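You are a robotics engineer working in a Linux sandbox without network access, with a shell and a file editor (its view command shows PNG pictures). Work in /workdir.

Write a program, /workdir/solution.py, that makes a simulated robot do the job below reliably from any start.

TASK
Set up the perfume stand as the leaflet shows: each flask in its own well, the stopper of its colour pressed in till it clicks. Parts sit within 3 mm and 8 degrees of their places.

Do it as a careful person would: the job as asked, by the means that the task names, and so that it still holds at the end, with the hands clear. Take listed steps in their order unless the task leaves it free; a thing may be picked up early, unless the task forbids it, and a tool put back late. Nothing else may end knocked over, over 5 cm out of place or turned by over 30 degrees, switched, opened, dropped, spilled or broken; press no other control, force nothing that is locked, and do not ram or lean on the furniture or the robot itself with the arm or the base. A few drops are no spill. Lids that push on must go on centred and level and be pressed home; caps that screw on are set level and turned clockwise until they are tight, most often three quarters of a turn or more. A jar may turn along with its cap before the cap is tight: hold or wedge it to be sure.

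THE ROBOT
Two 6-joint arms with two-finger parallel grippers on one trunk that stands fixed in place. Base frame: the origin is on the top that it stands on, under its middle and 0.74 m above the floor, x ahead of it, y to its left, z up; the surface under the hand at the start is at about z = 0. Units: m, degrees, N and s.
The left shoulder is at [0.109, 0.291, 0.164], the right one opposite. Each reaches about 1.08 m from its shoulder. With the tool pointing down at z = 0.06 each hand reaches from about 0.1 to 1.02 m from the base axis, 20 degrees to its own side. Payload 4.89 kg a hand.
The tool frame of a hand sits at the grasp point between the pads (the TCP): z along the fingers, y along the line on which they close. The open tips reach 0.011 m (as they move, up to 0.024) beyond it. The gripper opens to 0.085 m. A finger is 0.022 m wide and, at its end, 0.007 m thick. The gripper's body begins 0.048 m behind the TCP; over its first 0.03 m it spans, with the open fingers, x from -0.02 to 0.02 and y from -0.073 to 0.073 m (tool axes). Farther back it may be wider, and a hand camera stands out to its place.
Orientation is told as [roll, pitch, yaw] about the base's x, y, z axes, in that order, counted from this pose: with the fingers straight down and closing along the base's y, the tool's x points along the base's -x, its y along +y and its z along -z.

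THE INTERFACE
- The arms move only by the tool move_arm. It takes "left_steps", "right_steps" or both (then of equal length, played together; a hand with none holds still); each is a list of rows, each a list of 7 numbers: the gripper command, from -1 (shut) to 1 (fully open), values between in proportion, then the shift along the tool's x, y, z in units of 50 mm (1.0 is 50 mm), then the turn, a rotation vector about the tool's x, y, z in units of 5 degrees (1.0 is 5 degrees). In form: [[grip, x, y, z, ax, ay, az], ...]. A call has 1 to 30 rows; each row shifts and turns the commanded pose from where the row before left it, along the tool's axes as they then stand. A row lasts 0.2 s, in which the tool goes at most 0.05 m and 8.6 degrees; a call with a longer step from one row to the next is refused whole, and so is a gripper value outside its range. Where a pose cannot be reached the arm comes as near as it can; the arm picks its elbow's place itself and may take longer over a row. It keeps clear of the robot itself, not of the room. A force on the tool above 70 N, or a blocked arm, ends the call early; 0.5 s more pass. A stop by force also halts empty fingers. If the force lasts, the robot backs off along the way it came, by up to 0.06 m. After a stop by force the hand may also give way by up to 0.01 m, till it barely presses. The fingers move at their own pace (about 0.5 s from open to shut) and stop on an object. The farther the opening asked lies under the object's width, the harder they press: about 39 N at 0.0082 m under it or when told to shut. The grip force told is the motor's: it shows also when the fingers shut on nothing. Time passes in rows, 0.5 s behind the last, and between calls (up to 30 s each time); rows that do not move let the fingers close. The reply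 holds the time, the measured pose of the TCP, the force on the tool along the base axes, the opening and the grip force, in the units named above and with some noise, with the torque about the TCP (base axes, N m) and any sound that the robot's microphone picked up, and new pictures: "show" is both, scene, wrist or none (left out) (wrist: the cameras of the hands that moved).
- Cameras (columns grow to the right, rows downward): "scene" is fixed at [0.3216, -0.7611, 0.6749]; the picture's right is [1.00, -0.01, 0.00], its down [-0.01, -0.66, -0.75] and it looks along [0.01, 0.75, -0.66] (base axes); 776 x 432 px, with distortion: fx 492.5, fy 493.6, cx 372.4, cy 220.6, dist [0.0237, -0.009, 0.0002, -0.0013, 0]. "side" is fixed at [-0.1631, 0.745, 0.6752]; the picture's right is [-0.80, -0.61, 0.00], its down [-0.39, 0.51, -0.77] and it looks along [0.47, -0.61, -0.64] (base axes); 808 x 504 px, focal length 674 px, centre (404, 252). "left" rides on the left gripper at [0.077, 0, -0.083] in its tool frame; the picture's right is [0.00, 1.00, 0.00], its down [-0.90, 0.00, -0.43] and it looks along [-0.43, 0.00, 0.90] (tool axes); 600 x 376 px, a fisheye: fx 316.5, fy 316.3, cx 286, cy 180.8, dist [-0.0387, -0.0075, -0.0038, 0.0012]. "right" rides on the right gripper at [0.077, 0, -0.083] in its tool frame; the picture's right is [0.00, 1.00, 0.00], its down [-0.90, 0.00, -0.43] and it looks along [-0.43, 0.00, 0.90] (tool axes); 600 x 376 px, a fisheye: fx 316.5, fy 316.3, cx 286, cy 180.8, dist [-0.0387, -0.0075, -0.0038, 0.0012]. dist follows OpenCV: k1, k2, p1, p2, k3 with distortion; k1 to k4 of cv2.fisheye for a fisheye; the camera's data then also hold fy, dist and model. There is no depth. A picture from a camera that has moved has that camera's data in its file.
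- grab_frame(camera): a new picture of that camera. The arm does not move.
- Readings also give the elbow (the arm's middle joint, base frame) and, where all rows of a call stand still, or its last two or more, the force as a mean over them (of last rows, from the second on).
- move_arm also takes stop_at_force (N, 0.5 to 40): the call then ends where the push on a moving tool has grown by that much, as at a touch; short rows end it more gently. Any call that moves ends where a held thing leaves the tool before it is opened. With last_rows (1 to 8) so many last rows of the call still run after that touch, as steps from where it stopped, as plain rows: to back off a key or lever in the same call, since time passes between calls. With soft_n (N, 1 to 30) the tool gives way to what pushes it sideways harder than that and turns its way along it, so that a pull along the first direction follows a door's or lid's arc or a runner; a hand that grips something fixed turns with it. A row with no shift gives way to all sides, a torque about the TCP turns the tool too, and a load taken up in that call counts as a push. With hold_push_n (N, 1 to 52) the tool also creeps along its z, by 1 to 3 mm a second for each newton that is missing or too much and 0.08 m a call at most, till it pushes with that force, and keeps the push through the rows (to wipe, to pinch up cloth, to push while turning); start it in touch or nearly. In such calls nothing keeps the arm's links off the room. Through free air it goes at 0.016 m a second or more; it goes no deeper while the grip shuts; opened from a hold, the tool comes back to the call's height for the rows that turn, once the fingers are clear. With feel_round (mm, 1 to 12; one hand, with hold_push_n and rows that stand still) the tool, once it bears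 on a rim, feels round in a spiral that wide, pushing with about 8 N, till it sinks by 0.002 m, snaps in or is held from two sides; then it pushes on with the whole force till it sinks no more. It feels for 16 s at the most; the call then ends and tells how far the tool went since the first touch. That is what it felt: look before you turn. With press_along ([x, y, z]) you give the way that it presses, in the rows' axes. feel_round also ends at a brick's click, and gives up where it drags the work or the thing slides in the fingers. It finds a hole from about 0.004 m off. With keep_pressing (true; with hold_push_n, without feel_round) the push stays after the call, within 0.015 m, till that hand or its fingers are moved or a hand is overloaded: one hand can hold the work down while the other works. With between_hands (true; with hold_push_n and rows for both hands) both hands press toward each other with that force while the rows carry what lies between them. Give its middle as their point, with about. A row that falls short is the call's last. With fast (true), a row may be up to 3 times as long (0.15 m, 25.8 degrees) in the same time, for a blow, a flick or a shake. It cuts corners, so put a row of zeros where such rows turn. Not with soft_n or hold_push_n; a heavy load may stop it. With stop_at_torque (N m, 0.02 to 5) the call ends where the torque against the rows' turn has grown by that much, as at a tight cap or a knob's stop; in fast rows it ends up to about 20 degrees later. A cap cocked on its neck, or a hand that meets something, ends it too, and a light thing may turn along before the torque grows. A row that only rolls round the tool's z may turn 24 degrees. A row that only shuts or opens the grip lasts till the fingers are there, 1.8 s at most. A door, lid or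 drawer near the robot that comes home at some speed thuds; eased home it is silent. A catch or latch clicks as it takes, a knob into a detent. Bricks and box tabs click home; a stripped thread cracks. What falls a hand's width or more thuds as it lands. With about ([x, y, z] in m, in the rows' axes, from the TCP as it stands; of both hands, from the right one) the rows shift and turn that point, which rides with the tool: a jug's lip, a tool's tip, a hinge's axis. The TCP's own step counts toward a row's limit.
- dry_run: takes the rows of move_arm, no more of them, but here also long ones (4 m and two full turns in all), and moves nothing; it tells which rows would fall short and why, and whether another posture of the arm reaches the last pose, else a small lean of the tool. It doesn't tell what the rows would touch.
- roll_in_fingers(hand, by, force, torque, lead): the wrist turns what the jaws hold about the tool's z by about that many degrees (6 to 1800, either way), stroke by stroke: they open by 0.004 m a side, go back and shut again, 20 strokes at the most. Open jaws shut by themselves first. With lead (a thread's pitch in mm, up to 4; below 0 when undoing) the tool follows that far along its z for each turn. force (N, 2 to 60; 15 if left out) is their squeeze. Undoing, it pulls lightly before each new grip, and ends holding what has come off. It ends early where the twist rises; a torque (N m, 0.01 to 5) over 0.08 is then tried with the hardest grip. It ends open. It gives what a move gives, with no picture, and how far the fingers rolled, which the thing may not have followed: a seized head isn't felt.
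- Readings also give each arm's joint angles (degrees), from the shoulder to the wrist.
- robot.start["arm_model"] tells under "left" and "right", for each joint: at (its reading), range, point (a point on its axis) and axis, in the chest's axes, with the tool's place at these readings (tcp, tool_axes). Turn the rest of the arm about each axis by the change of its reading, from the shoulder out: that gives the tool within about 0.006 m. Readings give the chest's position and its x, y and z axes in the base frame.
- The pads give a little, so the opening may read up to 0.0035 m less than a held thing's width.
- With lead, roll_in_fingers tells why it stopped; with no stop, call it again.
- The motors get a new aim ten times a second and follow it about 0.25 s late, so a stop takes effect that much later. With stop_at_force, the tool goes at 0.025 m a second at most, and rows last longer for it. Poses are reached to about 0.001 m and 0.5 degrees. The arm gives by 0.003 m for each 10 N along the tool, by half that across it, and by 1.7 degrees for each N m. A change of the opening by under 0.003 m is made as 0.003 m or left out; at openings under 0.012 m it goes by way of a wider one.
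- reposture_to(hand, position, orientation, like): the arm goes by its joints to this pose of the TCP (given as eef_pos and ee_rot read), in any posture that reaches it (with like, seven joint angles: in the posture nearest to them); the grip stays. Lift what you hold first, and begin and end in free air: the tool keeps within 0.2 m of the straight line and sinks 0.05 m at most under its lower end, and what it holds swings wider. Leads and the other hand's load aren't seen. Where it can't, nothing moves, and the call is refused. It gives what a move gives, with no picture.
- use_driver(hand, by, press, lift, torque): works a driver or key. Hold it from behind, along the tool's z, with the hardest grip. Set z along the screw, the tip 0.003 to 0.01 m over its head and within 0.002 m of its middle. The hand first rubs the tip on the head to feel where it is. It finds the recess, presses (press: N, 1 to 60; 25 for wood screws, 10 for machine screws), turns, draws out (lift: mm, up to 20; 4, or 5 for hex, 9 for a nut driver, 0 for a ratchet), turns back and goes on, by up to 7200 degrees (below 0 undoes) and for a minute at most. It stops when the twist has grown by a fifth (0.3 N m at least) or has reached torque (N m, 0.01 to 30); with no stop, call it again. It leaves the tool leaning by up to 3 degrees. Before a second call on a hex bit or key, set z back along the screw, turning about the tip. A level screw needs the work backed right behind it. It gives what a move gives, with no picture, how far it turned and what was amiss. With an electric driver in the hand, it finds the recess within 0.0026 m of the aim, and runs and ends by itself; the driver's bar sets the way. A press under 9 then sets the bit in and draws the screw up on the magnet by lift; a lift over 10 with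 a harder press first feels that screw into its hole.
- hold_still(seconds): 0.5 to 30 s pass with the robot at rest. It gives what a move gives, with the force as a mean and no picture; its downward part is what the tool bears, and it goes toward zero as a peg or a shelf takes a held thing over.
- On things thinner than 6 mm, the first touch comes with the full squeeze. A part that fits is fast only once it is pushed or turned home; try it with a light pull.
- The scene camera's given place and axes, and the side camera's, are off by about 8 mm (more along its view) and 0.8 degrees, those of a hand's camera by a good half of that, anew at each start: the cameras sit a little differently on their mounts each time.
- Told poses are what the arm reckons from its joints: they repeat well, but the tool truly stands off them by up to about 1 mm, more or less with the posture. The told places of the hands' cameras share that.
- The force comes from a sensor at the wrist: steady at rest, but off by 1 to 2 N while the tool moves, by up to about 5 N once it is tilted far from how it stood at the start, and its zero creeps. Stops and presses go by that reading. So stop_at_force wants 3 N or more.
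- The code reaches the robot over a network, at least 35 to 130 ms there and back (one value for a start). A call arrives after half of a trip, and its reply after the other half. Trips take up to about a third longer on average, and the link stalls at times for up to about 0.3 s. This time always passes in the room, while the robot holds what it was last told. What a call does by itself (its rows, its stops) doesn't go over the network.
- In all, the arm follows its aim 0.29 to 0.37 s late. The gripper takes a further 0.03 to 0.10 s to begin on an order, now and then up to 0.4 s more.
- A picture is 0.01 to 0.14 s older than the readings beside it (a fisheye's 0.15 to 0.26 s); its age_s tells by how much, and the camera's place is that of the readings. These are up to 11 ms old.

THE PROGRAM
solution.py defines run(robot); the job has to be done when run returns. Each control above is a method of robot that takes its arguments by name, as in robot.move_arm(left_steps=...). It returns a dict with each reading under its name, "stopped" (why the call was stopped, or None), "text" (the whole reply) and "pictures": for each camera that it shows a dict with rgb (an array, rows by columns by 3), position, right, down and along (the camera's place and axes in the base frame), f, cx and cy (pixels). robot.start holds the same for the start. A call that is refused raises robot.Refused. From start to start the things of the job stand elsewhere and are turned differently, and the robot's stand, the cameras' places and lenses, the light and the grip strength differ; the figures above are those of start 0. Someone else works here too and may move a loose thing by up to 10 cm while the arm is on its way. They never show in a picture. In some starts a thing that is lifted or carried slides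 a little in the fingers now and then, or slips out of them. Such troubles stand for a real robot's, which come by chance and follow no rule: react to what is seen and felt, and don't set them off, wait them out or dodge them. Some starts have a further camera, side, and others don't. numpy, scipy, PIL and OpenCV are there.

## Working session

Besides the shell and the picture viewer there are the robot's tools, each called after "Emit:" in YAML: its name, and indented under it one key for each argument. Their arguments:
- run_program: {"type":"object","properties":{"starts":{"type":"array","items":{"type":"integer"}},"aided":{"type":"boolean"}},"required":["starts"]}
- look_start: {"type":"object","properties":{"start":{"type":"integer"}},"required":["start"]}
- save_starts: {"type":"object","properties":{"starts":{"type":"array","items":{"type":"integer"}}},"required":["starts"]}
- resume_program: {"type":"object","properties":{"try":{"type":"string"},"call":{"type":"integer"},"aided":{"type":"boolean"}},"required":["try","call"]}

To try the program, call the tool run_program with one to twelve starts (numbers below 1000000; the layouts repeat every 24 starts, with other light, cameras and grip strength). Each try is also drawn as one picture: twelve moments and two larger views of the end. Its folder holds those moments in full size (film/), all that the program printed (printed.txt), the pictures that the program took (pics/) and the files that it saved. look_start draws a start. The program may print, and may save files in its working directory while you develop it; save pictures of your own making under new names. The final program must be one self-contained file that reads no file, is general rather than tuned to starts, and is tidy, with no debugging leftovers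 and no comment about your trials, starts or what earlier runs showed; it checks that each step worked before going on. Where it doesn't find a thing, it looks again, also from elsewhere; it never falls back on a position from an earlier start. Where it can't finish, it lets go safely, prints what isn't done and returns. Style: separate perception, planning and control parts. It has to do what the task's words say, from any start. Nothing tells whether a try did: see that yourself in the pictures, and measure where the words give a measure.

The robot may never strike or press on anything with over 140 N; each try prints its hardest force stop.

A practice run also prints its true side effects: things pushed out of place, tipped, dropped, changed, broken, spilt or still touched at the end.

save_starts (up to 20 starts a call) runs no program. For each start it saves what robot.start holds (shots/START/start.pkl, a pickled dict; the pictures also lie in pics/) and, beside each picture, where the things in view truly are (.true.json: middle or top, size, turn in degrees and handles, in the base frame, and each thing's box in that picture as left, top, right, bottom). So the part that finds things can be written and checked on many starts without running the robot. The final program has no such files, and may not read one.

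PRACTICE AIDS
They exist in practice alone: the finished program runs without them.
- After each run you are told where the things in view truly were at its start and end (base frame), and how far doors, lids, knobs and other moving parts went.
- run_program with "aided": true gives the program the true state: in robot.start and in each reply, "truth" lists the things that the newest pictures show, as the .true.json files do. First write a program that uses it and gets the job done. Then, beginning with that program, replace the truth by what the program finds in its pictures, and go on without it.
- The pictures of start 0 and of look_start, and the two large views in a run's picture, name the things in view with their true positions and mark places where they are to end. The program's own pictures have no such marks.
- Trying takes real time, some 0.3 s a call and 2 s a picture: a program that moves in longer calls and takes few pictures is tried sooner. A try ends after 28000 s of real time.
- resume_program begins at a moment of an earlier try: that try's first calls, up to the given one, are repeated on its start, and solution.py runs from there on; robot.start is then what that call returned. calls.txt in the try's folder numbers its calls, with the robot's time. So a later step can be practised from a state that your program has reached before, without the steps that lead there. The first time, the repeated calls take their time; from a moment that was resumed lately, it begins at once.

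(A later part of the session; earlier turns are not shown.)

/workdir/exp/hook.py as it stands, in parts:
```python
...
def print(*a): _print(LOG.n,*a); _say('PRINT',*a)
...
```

Emit:
run_program:
  starts: [136,137,138,139,140,141,142,143]

```text
start 136: the program ran to its end; ended at 655 s after 417 calls; force stops 0; side effects: none; picture: runs/028_start136/film.png
truly, at the start (base frame, m): sandstone stand middle [0.293, -0.177, 0.018], turned -166.0 degrees; red flask middle [0.444, 0.182, 0.035], turned 71.0 degrees; orange flask middle [0.366, 0.052, 0.035], turned -162.0 degrees; green flask middle [0.244, 0.102, 0.035], turned -4.0 degrees; blue flask middle [0.154, -0.031, 0.035], turned 167.0 degrees; red stopper middle [0.393, -0.07, 0.01], turned -113.0 degrees; orange stopper middle [0.224, -0.493, 0.01], turned -98.0 degrees; green stopper middle [0.399, -0.292, 0.01], turned -49.0 degrees; blue stopper middle [0.363, -0.022, 0.01], turned -82.0 degrees; leaflet middle [0.574, -0.125, 0.133], turned -95.0 degrees; stopper rack middle [0.3, -0.38, 0.02], turned -90.0 degrees; clay pot middle [0.64, -0.6, 0.046], turned -90.0 degrees
truly, at the end (base frame, m): sandstone stand middle [0.293, -0.177, 0.018], turned -166.0 degrees; red flask middle [0.398, -0.159, 0.054], turned 49.0 degrees; orange flask middle [0.329, -0.177, 0.054], turned -166.0 degrees; green flask middle [0.262, -0.193, 0.054], turned -46.0 degrees; blue flask middle [0.193, -0.21, 0.054], turned -166.0 degrees; red stopper middle [0.398, -0.159, 0.09], turned 101.0 degrees; orange stopper middle [0.329, -0.177, 0.09], turned 101.0 degrees; green stopper middle [0.262, -0.193, 0.09], turned 91.0 degrees; blue stopper middle [0.193, -0.21, 0.09], turned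 118.0 degrees
The perfume stand is set up.

start 137: the program ran to its end; ended at 682 s after 429 calls; force stops 0; side effects: none; picture: runs/028_start137/film.png
truly, at the start (base frame, m): sandstone stand middle [0.358, 0.07, 0.018], turned 110.0 degrees; red flask middle [0.43, 0.413, 0.035], turned 45.0 degrees; orange flask middle [0.285, 0.304, 0.035], turned -134.0 degrees; green flask middle [0.399, 0.303, 0.035], turned 131.0 degrees; blue flask middle [0.157, 0.25, 0.035], turned -75.0 degrees; red stopper middle [0.236, -0.161, 0.01], turned 130.0 degrees; orange stopper middle [0.216, -0.321, 0.01], turned -95.0 degrees; green stopper middle [0.18, -0.088, 0.01], turned 142.0 degrees; blue stopper middle [0.225, -0.245, 0.01], turned 138.0 degrees; clay pot middle [0.64, -0.45, 0.046], turned -90.0 degrees; leaflet middle [0.608, 0.149, 0.133], turned -86.0 degrees; clay pot middle [0.66, 0.59, 0.046], turned -90.0 degrees; stopper rack middle [0.3, -0.23, 0.02], turned -90.0 degrees
truly, at the end (base frame, m): sandstone stand middle [0.358, 0.07, 0.018], turned 110.0 degrees; red flask middle [0.386, -0.031, 0.054], turned -17.0 degrees; orange flask middle [0.362, 0.035, 0.054], turned -160.0 degrees; green flask middle [0.339, 0.101, 0.054], turned 110.0 degrees; blue flask middle [0.315, 0.166, 0.054], turned -70.0 degrees; red stopper middle [0.386, -0.031, 0.09], turned -67.0 degrees; orange stopper middle [0.362, 0.035, 0.09], turned -173.0 degrees; green stopper middle [0.339, 0.101, 0.09], turned -133.0 degrees; blue stopper middle [0.315, 0.166, 0.09], turned -133.0 degrees
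The perfume stand is set up.

start 138: the program ran to its end; ended at 761 s after 482 calls; force stops 0; side effects: none; picture: runs/028_start138/film.png
truly, at the start (base frame, m): sandstone stand middle [0.39, -0.058, 0.018], turned -98.0 degrees; red flask middle [0.149, 0.255, 0.035], turned 130.0 degrees; orange flask middle [0.23, 0.061, 0.035], turned -41.0 degrees; green flask middle [0.436, 0.224, 0.035], turned 179.0 degrees; blue flask middle [0.271, 0.241, 0.035], turned -88.0 degrees; red stopper middle [0.238, -0.269, 0.01], turned -159.0 degrees; orange stopper middle [0.192, -0.318, 0.01], turned -1.0 degrees; green stopper middle [0.244, -0.188, 0.01], turned -5.0 degrees; blue stopper middle [0.181, -0.251, 0.01], turned 8.0 degrees; leaflet middle [0.61, -0.018, 0.133], turned -89.0 degrees; stopper rack middle [0.309, -0.345, 0.02], turned -88.0 degrees; clay pot middle [0.64, -0.55, 0.046], turned -90.0 degrees; clay pot middle [0.66, 0.49, 0.046], turned -90.0 degrees
truly, at the end (base frame, m): sandstone stand middle [0.39, -0.058, 0.018], turned -98.0 degrees; red flask middle [0.412, 0.045, 0.054], turned 85.0 degrees; orange flask middle [0.403, -0.025, 0.054], turned -8.0 degrees; green flask middle [0.393, -0.094, 0.054], turned 144.0 degrees; blue flask middle [0.384, -0.164, 0.054], turned -98.0 degrees; red stopper middle [0.412, 0.045, 0.09], turned -151.0 degrees; orange stopper middle [0.403, -0.025, 0.09], turned -95.0 degrees; green stopper middle [0.393, -0.094, 0.09], turned 164.0 degrees; blue stopper middle [0.384, -0.164, 0.09], turned 172.0 degrees
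Setback: the left arm stopped in row 5 (left hand): the held thing left the tool.
The perfume stand is set up.

start 139: the program ran to its end; ended at 599 s after 399 calls; force stops 0; side effects: none; picture: runs/028_start139/film.png
truly, at the start (base frame, m): sandstone stand middle [0.15, 0.124, 0.018], turned 91.0 degrees; red flask middle [0.343, 0.18, 0.035], turned -129.0 degrees; orange flask middle [0.242, 0.017, 0.035], turned 91.0 degrees; green flask middle [0.329, 0.313, 0.035], turned 162.0 degrees; blue flask middle [0.435, 0.479, 0.035], turned -170.0 degrees; red stopper middle [0.356, -0.157, 0.01], turned 142.0 degrees; orange stopper middle [0.166, -0.242, 0.01], turned 134.0 degrees; green stopper middle [0.345, -0.04, 0.01], turned -140.0 degrees; blue stopper middle [0.22, -0.337, 0.01], turned -97.0 degrees; leaflet middle [0.536, 0.126, 0.133], turned -78.0 degrees; clay pot middle [0.59, -0.4, 0.046], turned -90.0 degrees; clay pot middle [0.61, 0.64, 0.046], turned -90.0 degrees
truly, at the end (base frame, m): sandstone stand middle [0.15, 0.124, 0.018], turned 91.0 degrees; red flask middle [0.145, 0.019, 0.054], turned -179.0 degrees; orange flask middle [0.143, 0.089, 0.054], turned 92.0 degrees; green flask middle [0.141, 0.158, 0.054], turned 92.0 degrees; blue flask middle [0.14, 0.228, 0.054], turned 91.0 degrees; red stopper middle [0.145, 0.019, 0.09], turned 16.0 degrees; orange stopper middle [0.143, 0.089, 0.09], turned -7.0 degrees; green stopper middle [0.141, 0.158, 0.09], turned -173.0 degrees; blue stopper middle [0.14, 0.228, 0.09], turned -168.0 degrees
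The perfume stand is set up.

start 140: the program ran to its end; ended at 662 s after 434 calls; force stops 0; side effects: none; picture: runs/028_start140/film.png
truly, at the start (base frame, m): sandstone stand middle [0.229, -0.025, 0.018], turned 88.0 degrees; red flask middle [0.298, 0.341, 0.035], turned 179.0 degrees; orange flask middle [0.196, 0.325, 0.035], turned -41.0 degrees; green flask middle [0.312, 0.213, 0.035], turned 39.0 degrees; blue flask middle [0.34, 0.275, 0.035], turned 26.0 degrees; red stopper middle [0.136, -0.064, 0.01], turned -41.0 degrees; orange stopper middle [0.378, -0.217, 0.01], turned 162.0 degrees; green stopper middle [0.305, -0.202, 0.01], turned 1.0 degrees; blue stopper middle [0.348, -0.28, 0.01], turned 118.0 degrees; leaflet middle [0.551, 0.055, 0.133], turned -93.0 degrees; clay pot middle [0.61, 0.49, 0.046], turned -90.0 degrees
truly, at the end (base frame, m): sandstone stand middle [0.229, -0.025, 0.018], turned 87.0 degrees; red flask middle [0.216, -0.13, 0.054], turned 89.0 degrees; orange flask middle [0.219, -0.06, 0.054], turned -93.0 degrees; green flask middle [0.223, 0.01, 0.054], turned 26.0 degrees; blue flask middle [0.226, 0.08, 0.054], turned -93.0 degrees; red stopper middle [0.216, -0.13, 0.09], turned -38.0 degrees; orange stopper middle [0.219, -0.06, 0.09], turned -27.0 degrees; green stopper middle [0.223, 0.01, 0.09], turned -34.0 degrees; blue stopper middle [0.226, 0.08, 0.09], turned -23.0 degrees
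The perfume stand is set up.

start 141: the program ran to its end; ended at 789 s after 485 calls; force stops 0; side effects: none; picture: runs/028_start141/film.png
truly, at the start (base frame, m): sandstone stand middle [0.334, -0.053, 0.018], turned -103.0 degrees; red flask middle [0.279, 0.358, 0.035], turned -179.0 degrees; orange flask middle [0.21, 0.322, 0.035], turned -96.0 degrees; green flask middle [0.323, 0.238, 0.035], turned -13.0 degrees; blue flask middle [0.171, 0.128, 0.035], turned 25.0 degrees; red stopper middle [0.23, -0.382, 0.01], turned 116.0 degrees; orange stopper middle [0.164, -0.066, 0.01], turned -47.0 degrees; green stopper middle [0.198, -0.319, 0.01], turned -149.0 degrees; blue stopper middle [0.398, -0.256, 0.01], turned 108.0 degrees; leaflet middle [0.575, 0.085, 0.133], turned -84.0 degrees; clay pot middle [0.66, 0.49, 0.046], turned -90.0 degrees; clay pot middle [0.64, -0.55, 0.046], turned -90.0 degrees
truly, at the end (base frame, m): sandstone stand middle [0.334, -0.053, 0.018], turned -103.0 degrees; red flask middle [0.365, 0.048, 0.054], turned 145.0 degrees; orange flask middle [0.35, -0.021, 0.054], turned -103.0 degrees; green flask middle [0.335, -0.089, 0.054], turned -43.0 degrees; blue flask middle [0.32, -0.157, 0.054], turned 78.0 degrees; red stopper middle [0.365, 0.048, 0.09], turned 29.0 degrees; orange stopper middle [0.35, -0.021, 0.09], turned 137.0 degrees; green stopper middle [0.335, -0.089, 0.09], turned 176.0 degrees; blue stopper middle [0.32, -0.157, 0.09], turned -51.0 degrees
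Setback: the right arm stopped in row 5 (right hand): the held thing left the tool.
The perfume stand is set up.

start 142: the program ran to its end; ended at 749 s after 512 calls; force stops 0; side effects: none; picture: runs/028_start142/film.png
truly, at the start (base frame, m): sandstone stand middle [0.209, -0.132, 0.018], turned 25.0 degrees; red flask middle [0.323, 0.051, 0.035], turned 141.0 degrees; orange flask middle [0.081, 0.203, 0.035], turned -7.0 degrees; green flask middle [0.343, 0.174, 0.035], turned -16.0 degrees; blue flask middle [0.54, 0.11, 0.035], turned -90.0 degrees; red stopper middle [0.226, -0.527, 0.01], turned 81.0 degrees; orange stopper middle [0.391, -0.523, 0.01], turned 77.0 degrees; green stopper middle [0.351, -0.283, 0.01], turned 36.0 degrees; blue stopper middle [0.223, -0.473, 0.01], turned -57.0 degrees; leaflet middle [0.563, -0.21, 0.133], turned -92.0 degrees; brass pillar middle [0.28, -1.141, 0.051], turned -90.0 degrees; brass pillar middle [0.28, -1.187, 0.051], turned -90.0 degrees; clay pot middle [0.66, -0.93, 0.046], turned -90.0 degrees; brass pillar middle [0.28, -1.233, 0.051], turned -90.0 degrees; pillar rack middle [0.28, -1.21, 0.013], turned -90.0 degrees
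truly, at the end (base frame, m): sandstone stand middle [0.209, -0.132, 0.018], turned 25.0 degrees; red flask middle [0.111, -0.169, 0.054], turned 96.0 degrees; orange flask middle [0.174, -0.14, 0.054], turned -65.0 degrees; green flask middle [0.237, -0.11, 0.054], turned -35.0 degrees; blue flask middle [0.301, -0.08, 0.054], turned -155.0 degrees; red stopper middle [0.111, -0.169, 0.09], turned 176.0 degrees; orange stopper middle [0.174, -0.14, 0.09], turned 93.0 degrees; green stopper middle [0.237, -0.11, 0.09], turned -60.0 degrees; blue stopper middle [0.301, -0.08, 0.09], turned -61.0 degrees
Setback: the orange stopper is no longer where it was.
The perfume stand is set up.

start 143: the program ran to its end; ended at 596 s after 394 calls; force stops 0; side effects: none; picture: runs/028_start143/film.png
truly, at the start (base frame, m): sandstone stand middle [0.293, -0.017, 0.018], turned -77.0 degrees; red flask middle [0.401, 0.34, 0.035], turned 143.0 degrees; orange flask middle [0.098, 0.273, 0.035], turned -124.0 degrees; green flask middle [0.329, 0.21, 0.035], turned 59.0 degrees; blue flask middle [0.062, 0.089, 0.035], turned 18.0 degrees; red stopper middle [0.417, -0.325, 0.01], turned 147.0 degrees; orange stopper middle [0.215, -0.222, 0.01], turned 23.0 degrees; green stopper middle [0.482, -0.329, 0.01], turned -1.0 degrees; blue stopper middle [0.306, -0.207, 0.01], turned 8.0 degrees; leaflet middle [0.535, 0.005, 0.133], turned -99.0 degrees; stopper rack middle [0.369, -0.365, 0.02], turned -78.0 degrees; clay pot middle [0.66, 0.49, 0.046], turned -90.0 degrees; clay pot middle [0.64, -0.55, 0.046], turned -90.0 degrees
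truly, at the end (base frame, m): sandstone stand middle [0.293, -0.017, 0.018], turned -77.0 degrees; red flask middle [0.277, 0.087, 0.054], turned 89.0 degrees; orange flask middle [0.293, 0.019, 0.054], turned -167.0 degrees; green flask middle [0.308, -0.05, 0.054], turned 42.0 degrees; blue flask middle [0.324, -0.118, 0.054], turned 103.0 degrees; red stopper middle [0.277, 0.087, 0.09], turned -167.0 degrees; orange stopper middle [0.293, 0.019, 0.09], turned 34.0 degrees; green stopper middle [0.308, -0.05, 0.09], turned 21.0 degrees; blue stopper middle [0.324, -0.118, 0.09], turned 170.0 degrees
The perfume stand is set up.
```

View /workdir/runs/027_start134/film.png

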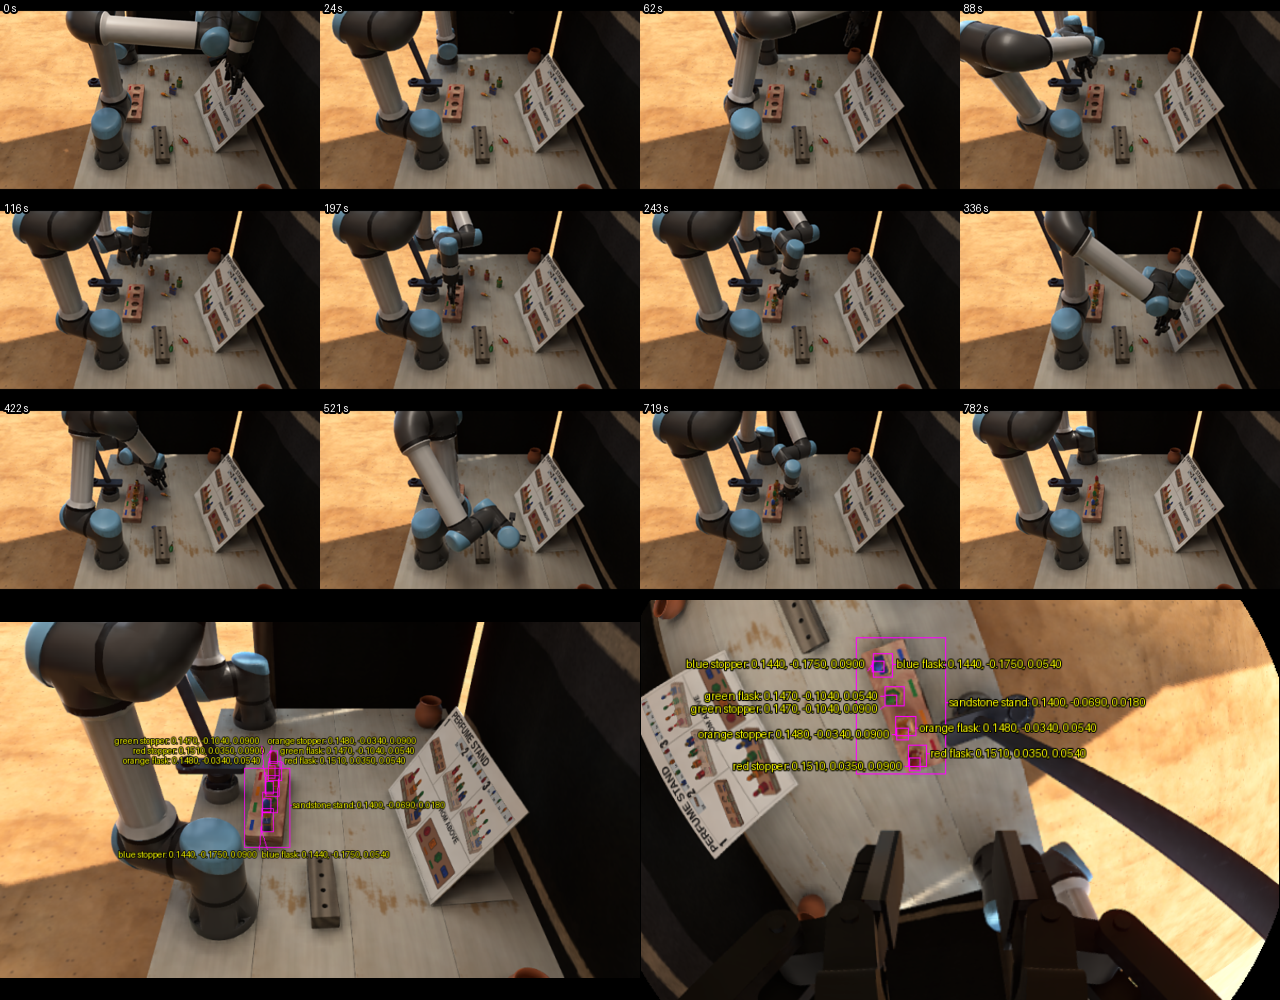

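```bash
cd /workdir && ls runs/028_start141 && head -5 runs/028_start141/calls.txt && cat runs/028_start141/printed.txt | cut -c1-300; for r in runs/02[78]_*; do echo $r $(grep -ci "click\|snap" $r/calls.txt 2>/dev/null) $(grep -ci "thud" $r/calls.txt 2>/dev/null) $(grep -ci "left the tool" $r/calls.txt 2>/dev/null); done; cmp solution.py bak/final2.py && echo same
```

```text
calls.txt
film
film.png
pics
printed.txt
solution.py
1 1.4 s move_arm
2 2.8 s move_arm
3 4.6 s move_arm
4 6.2 s move_arm
5 11.6 s move_arm
Setback: the right arm stopped in row 5 (right hand): the held thing left the tool.
The perfume stand is set up.
runs/027_start128 0 0 0
runs/027_start130 0 0 0
runs/027_start131 0 0 0
runs/027_start132 0 0 0
runs/027_start133 0 0 0
runs/027_start134 0 0 0
runs/027_start135 0 0 0
runs/028_start136 0 0 0
runs/028_start137 0 0 0
runs/028_start138 0 0 0
runs/028_start139 0 0 0
runs/028_start140 0 0 0
runs/028_start141 0 0 0
runs/028_start142 0 0 0
runs/028_start143 0 0 0
same
```

```bash
cd /workdir && python - <<'E'
import numpy as np
D={128:((.208,.041,-67),(.174,.141,60),(.201,.076,-67),(.229,.012,172),(.256,-.053,-66)),
130:((.272,.023,-125),(.34,.104,29),(.299,.047,145),(.259,-.01,115),(.218,-.068,55)),
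131:((.335,.118,71),(.294,.021,32),(.316,.087,-18),(.339,.154,-109),(.361,.22,-109)),
132:((.276,-.017,177),(.381,-.03,159),(.311,-.027,176),(.241,-.024,-63),(.171,-.02,-4)),
133:((.38,-.048,-87),(.383,.057,-159),(.387,-.013,-86),(.389,-.082,-147),(.393,-.153,93)),
134:((.14,-.069,-92),(.151,.035,85),(.148,-.034,179),(.147,-.104,-32),(.144,-.175,-92)),
135:((.315,.096,-92),(.326,.201,41),(.324,.131,-92),(.321,.061,148),(.319,-.009,-92)),
136:((.293,-.177,-166),(.398,-.159,49),(.329,-.177,-166),(.262,-.193,-46),(.193,-.21,-166)),
137:((.358,.07,110),(.386,-.031,-17),(.362,.035,-160),(.339,.101,110),(.315,.166,-70)),
138:((.39,-.058,-98),(.412,.045,85),(.403,-.025,-8),(.393,-.094,144),(.384,-.164,-98)),
139:((.15,.124,91),(.145,.019,-179),(.143,.089,92),(.141,.158,92),(.14,.228,91)),
140:((.229,-.025,87),(.216,-.13,89),(.219,-.06,-93),(.223,.01,26),(.226,.08,-93)),
141:((.334,-.053,-103),(.365,.048,145),(.35,-.021,-103),(.335,-.089,-43),(.32,-.157,78)),
142:((.209,-.132,25),(.111,-.169,96),(.174,-.14,-65),(.237,-.11,-35),(.301,-.08,-155)),
143:((.293,-.017,-77),(.277,.087,89),(.293,.019,-167),(.308,-.05,42),(.324,-.118,103))}
for s,(st,*f) in D.items():
    a=np.radians(st[2]);R=np.array([[np.cos(a),-np.sin(a)],[np.sin(a),np.cos(a)]])
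    e=[np.linalg.norm(R.T@(np.array(p[:2])-st[:2])-(x,.008))*1000 for p,x in zip(f,(-.105,-.035,.035,.105))]
    t=[(p[2]-st[2]+q/2)%q-q/2 for p,q in zip(f[1:],(90,60,180))]
    print(s,np.round(e,1),t)
E
```

```text
128 [0.4 0.8 0.1 0.6] [0.0, -1.0, 1.0]
130 [1.3 0.4 0.6 0.5] [0.0, 0.0, 0.0]
131 [0.8 0.5 0.3 0.6] [1.0, 0.0, 0.0]
132 [0.7 0.5 0.9 0.6] [-1.0, 0.0, -1.0]
133 [0.6 0.9 1.  0.7] [1.0, 0.0, 0.0]
134 [0.9 1.3 0.3 0.9] [1.0, 0.0, 0.0]
135 [0.7 0.4 0.8 0.4] [0.0, 0.0, 0.0]
136 [1.2 0.7 1.1 0.2] [0.0, 0.0, 0.0]
137 [0.6 0.8 1.  0.4] [0.0, 0.0, 0.0]
138 [0.6 0.6 0.2 1.1] [0.0, 2.0, 0.0]
139 [1.2 0.4 0.9 0.9] [1.0, 1.0, 0.0]
140 [0.7 0.5 0.4 0.6] [0.0, -1.0, 0.0]
141 [0.6 0.4 1.1 1.8] [0.0, 0.0, 1.0]
142 [0.6 0.5 0.3 0.4] [0.0, 0.0, 0.0]
143 [0.2 0.1 1.  0.6] [0.0, -1.0, 0.0]
```

View /workdir/runs/028_start138/film.png

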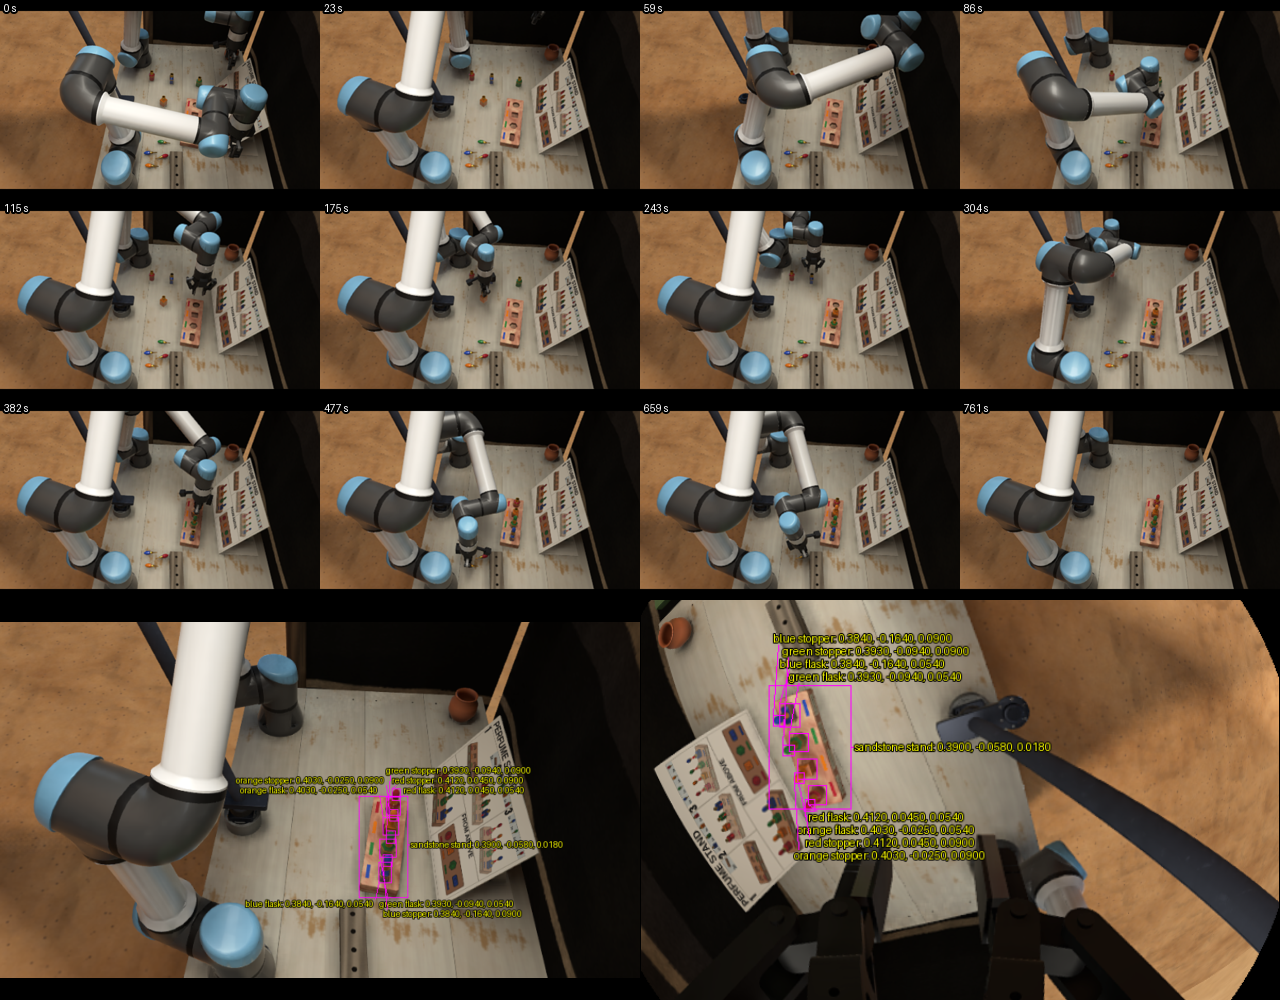

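```bash
cd /workdir && for r in 027_start133 028_start142 028_start138 028_start141 027_start134; do echo $r $(ls runs/$r/pics | grep -c png); done; ls runs/028_start142/pics | head -8
```

```text
027_start133 87
028_start142 97
028_start138 91
028_start141 91
027_start134 95
000_left.json
000_left.png
000_right.json
000_right.png
000_scene.json
000_scene.png
000_side.json
000_side.png
```

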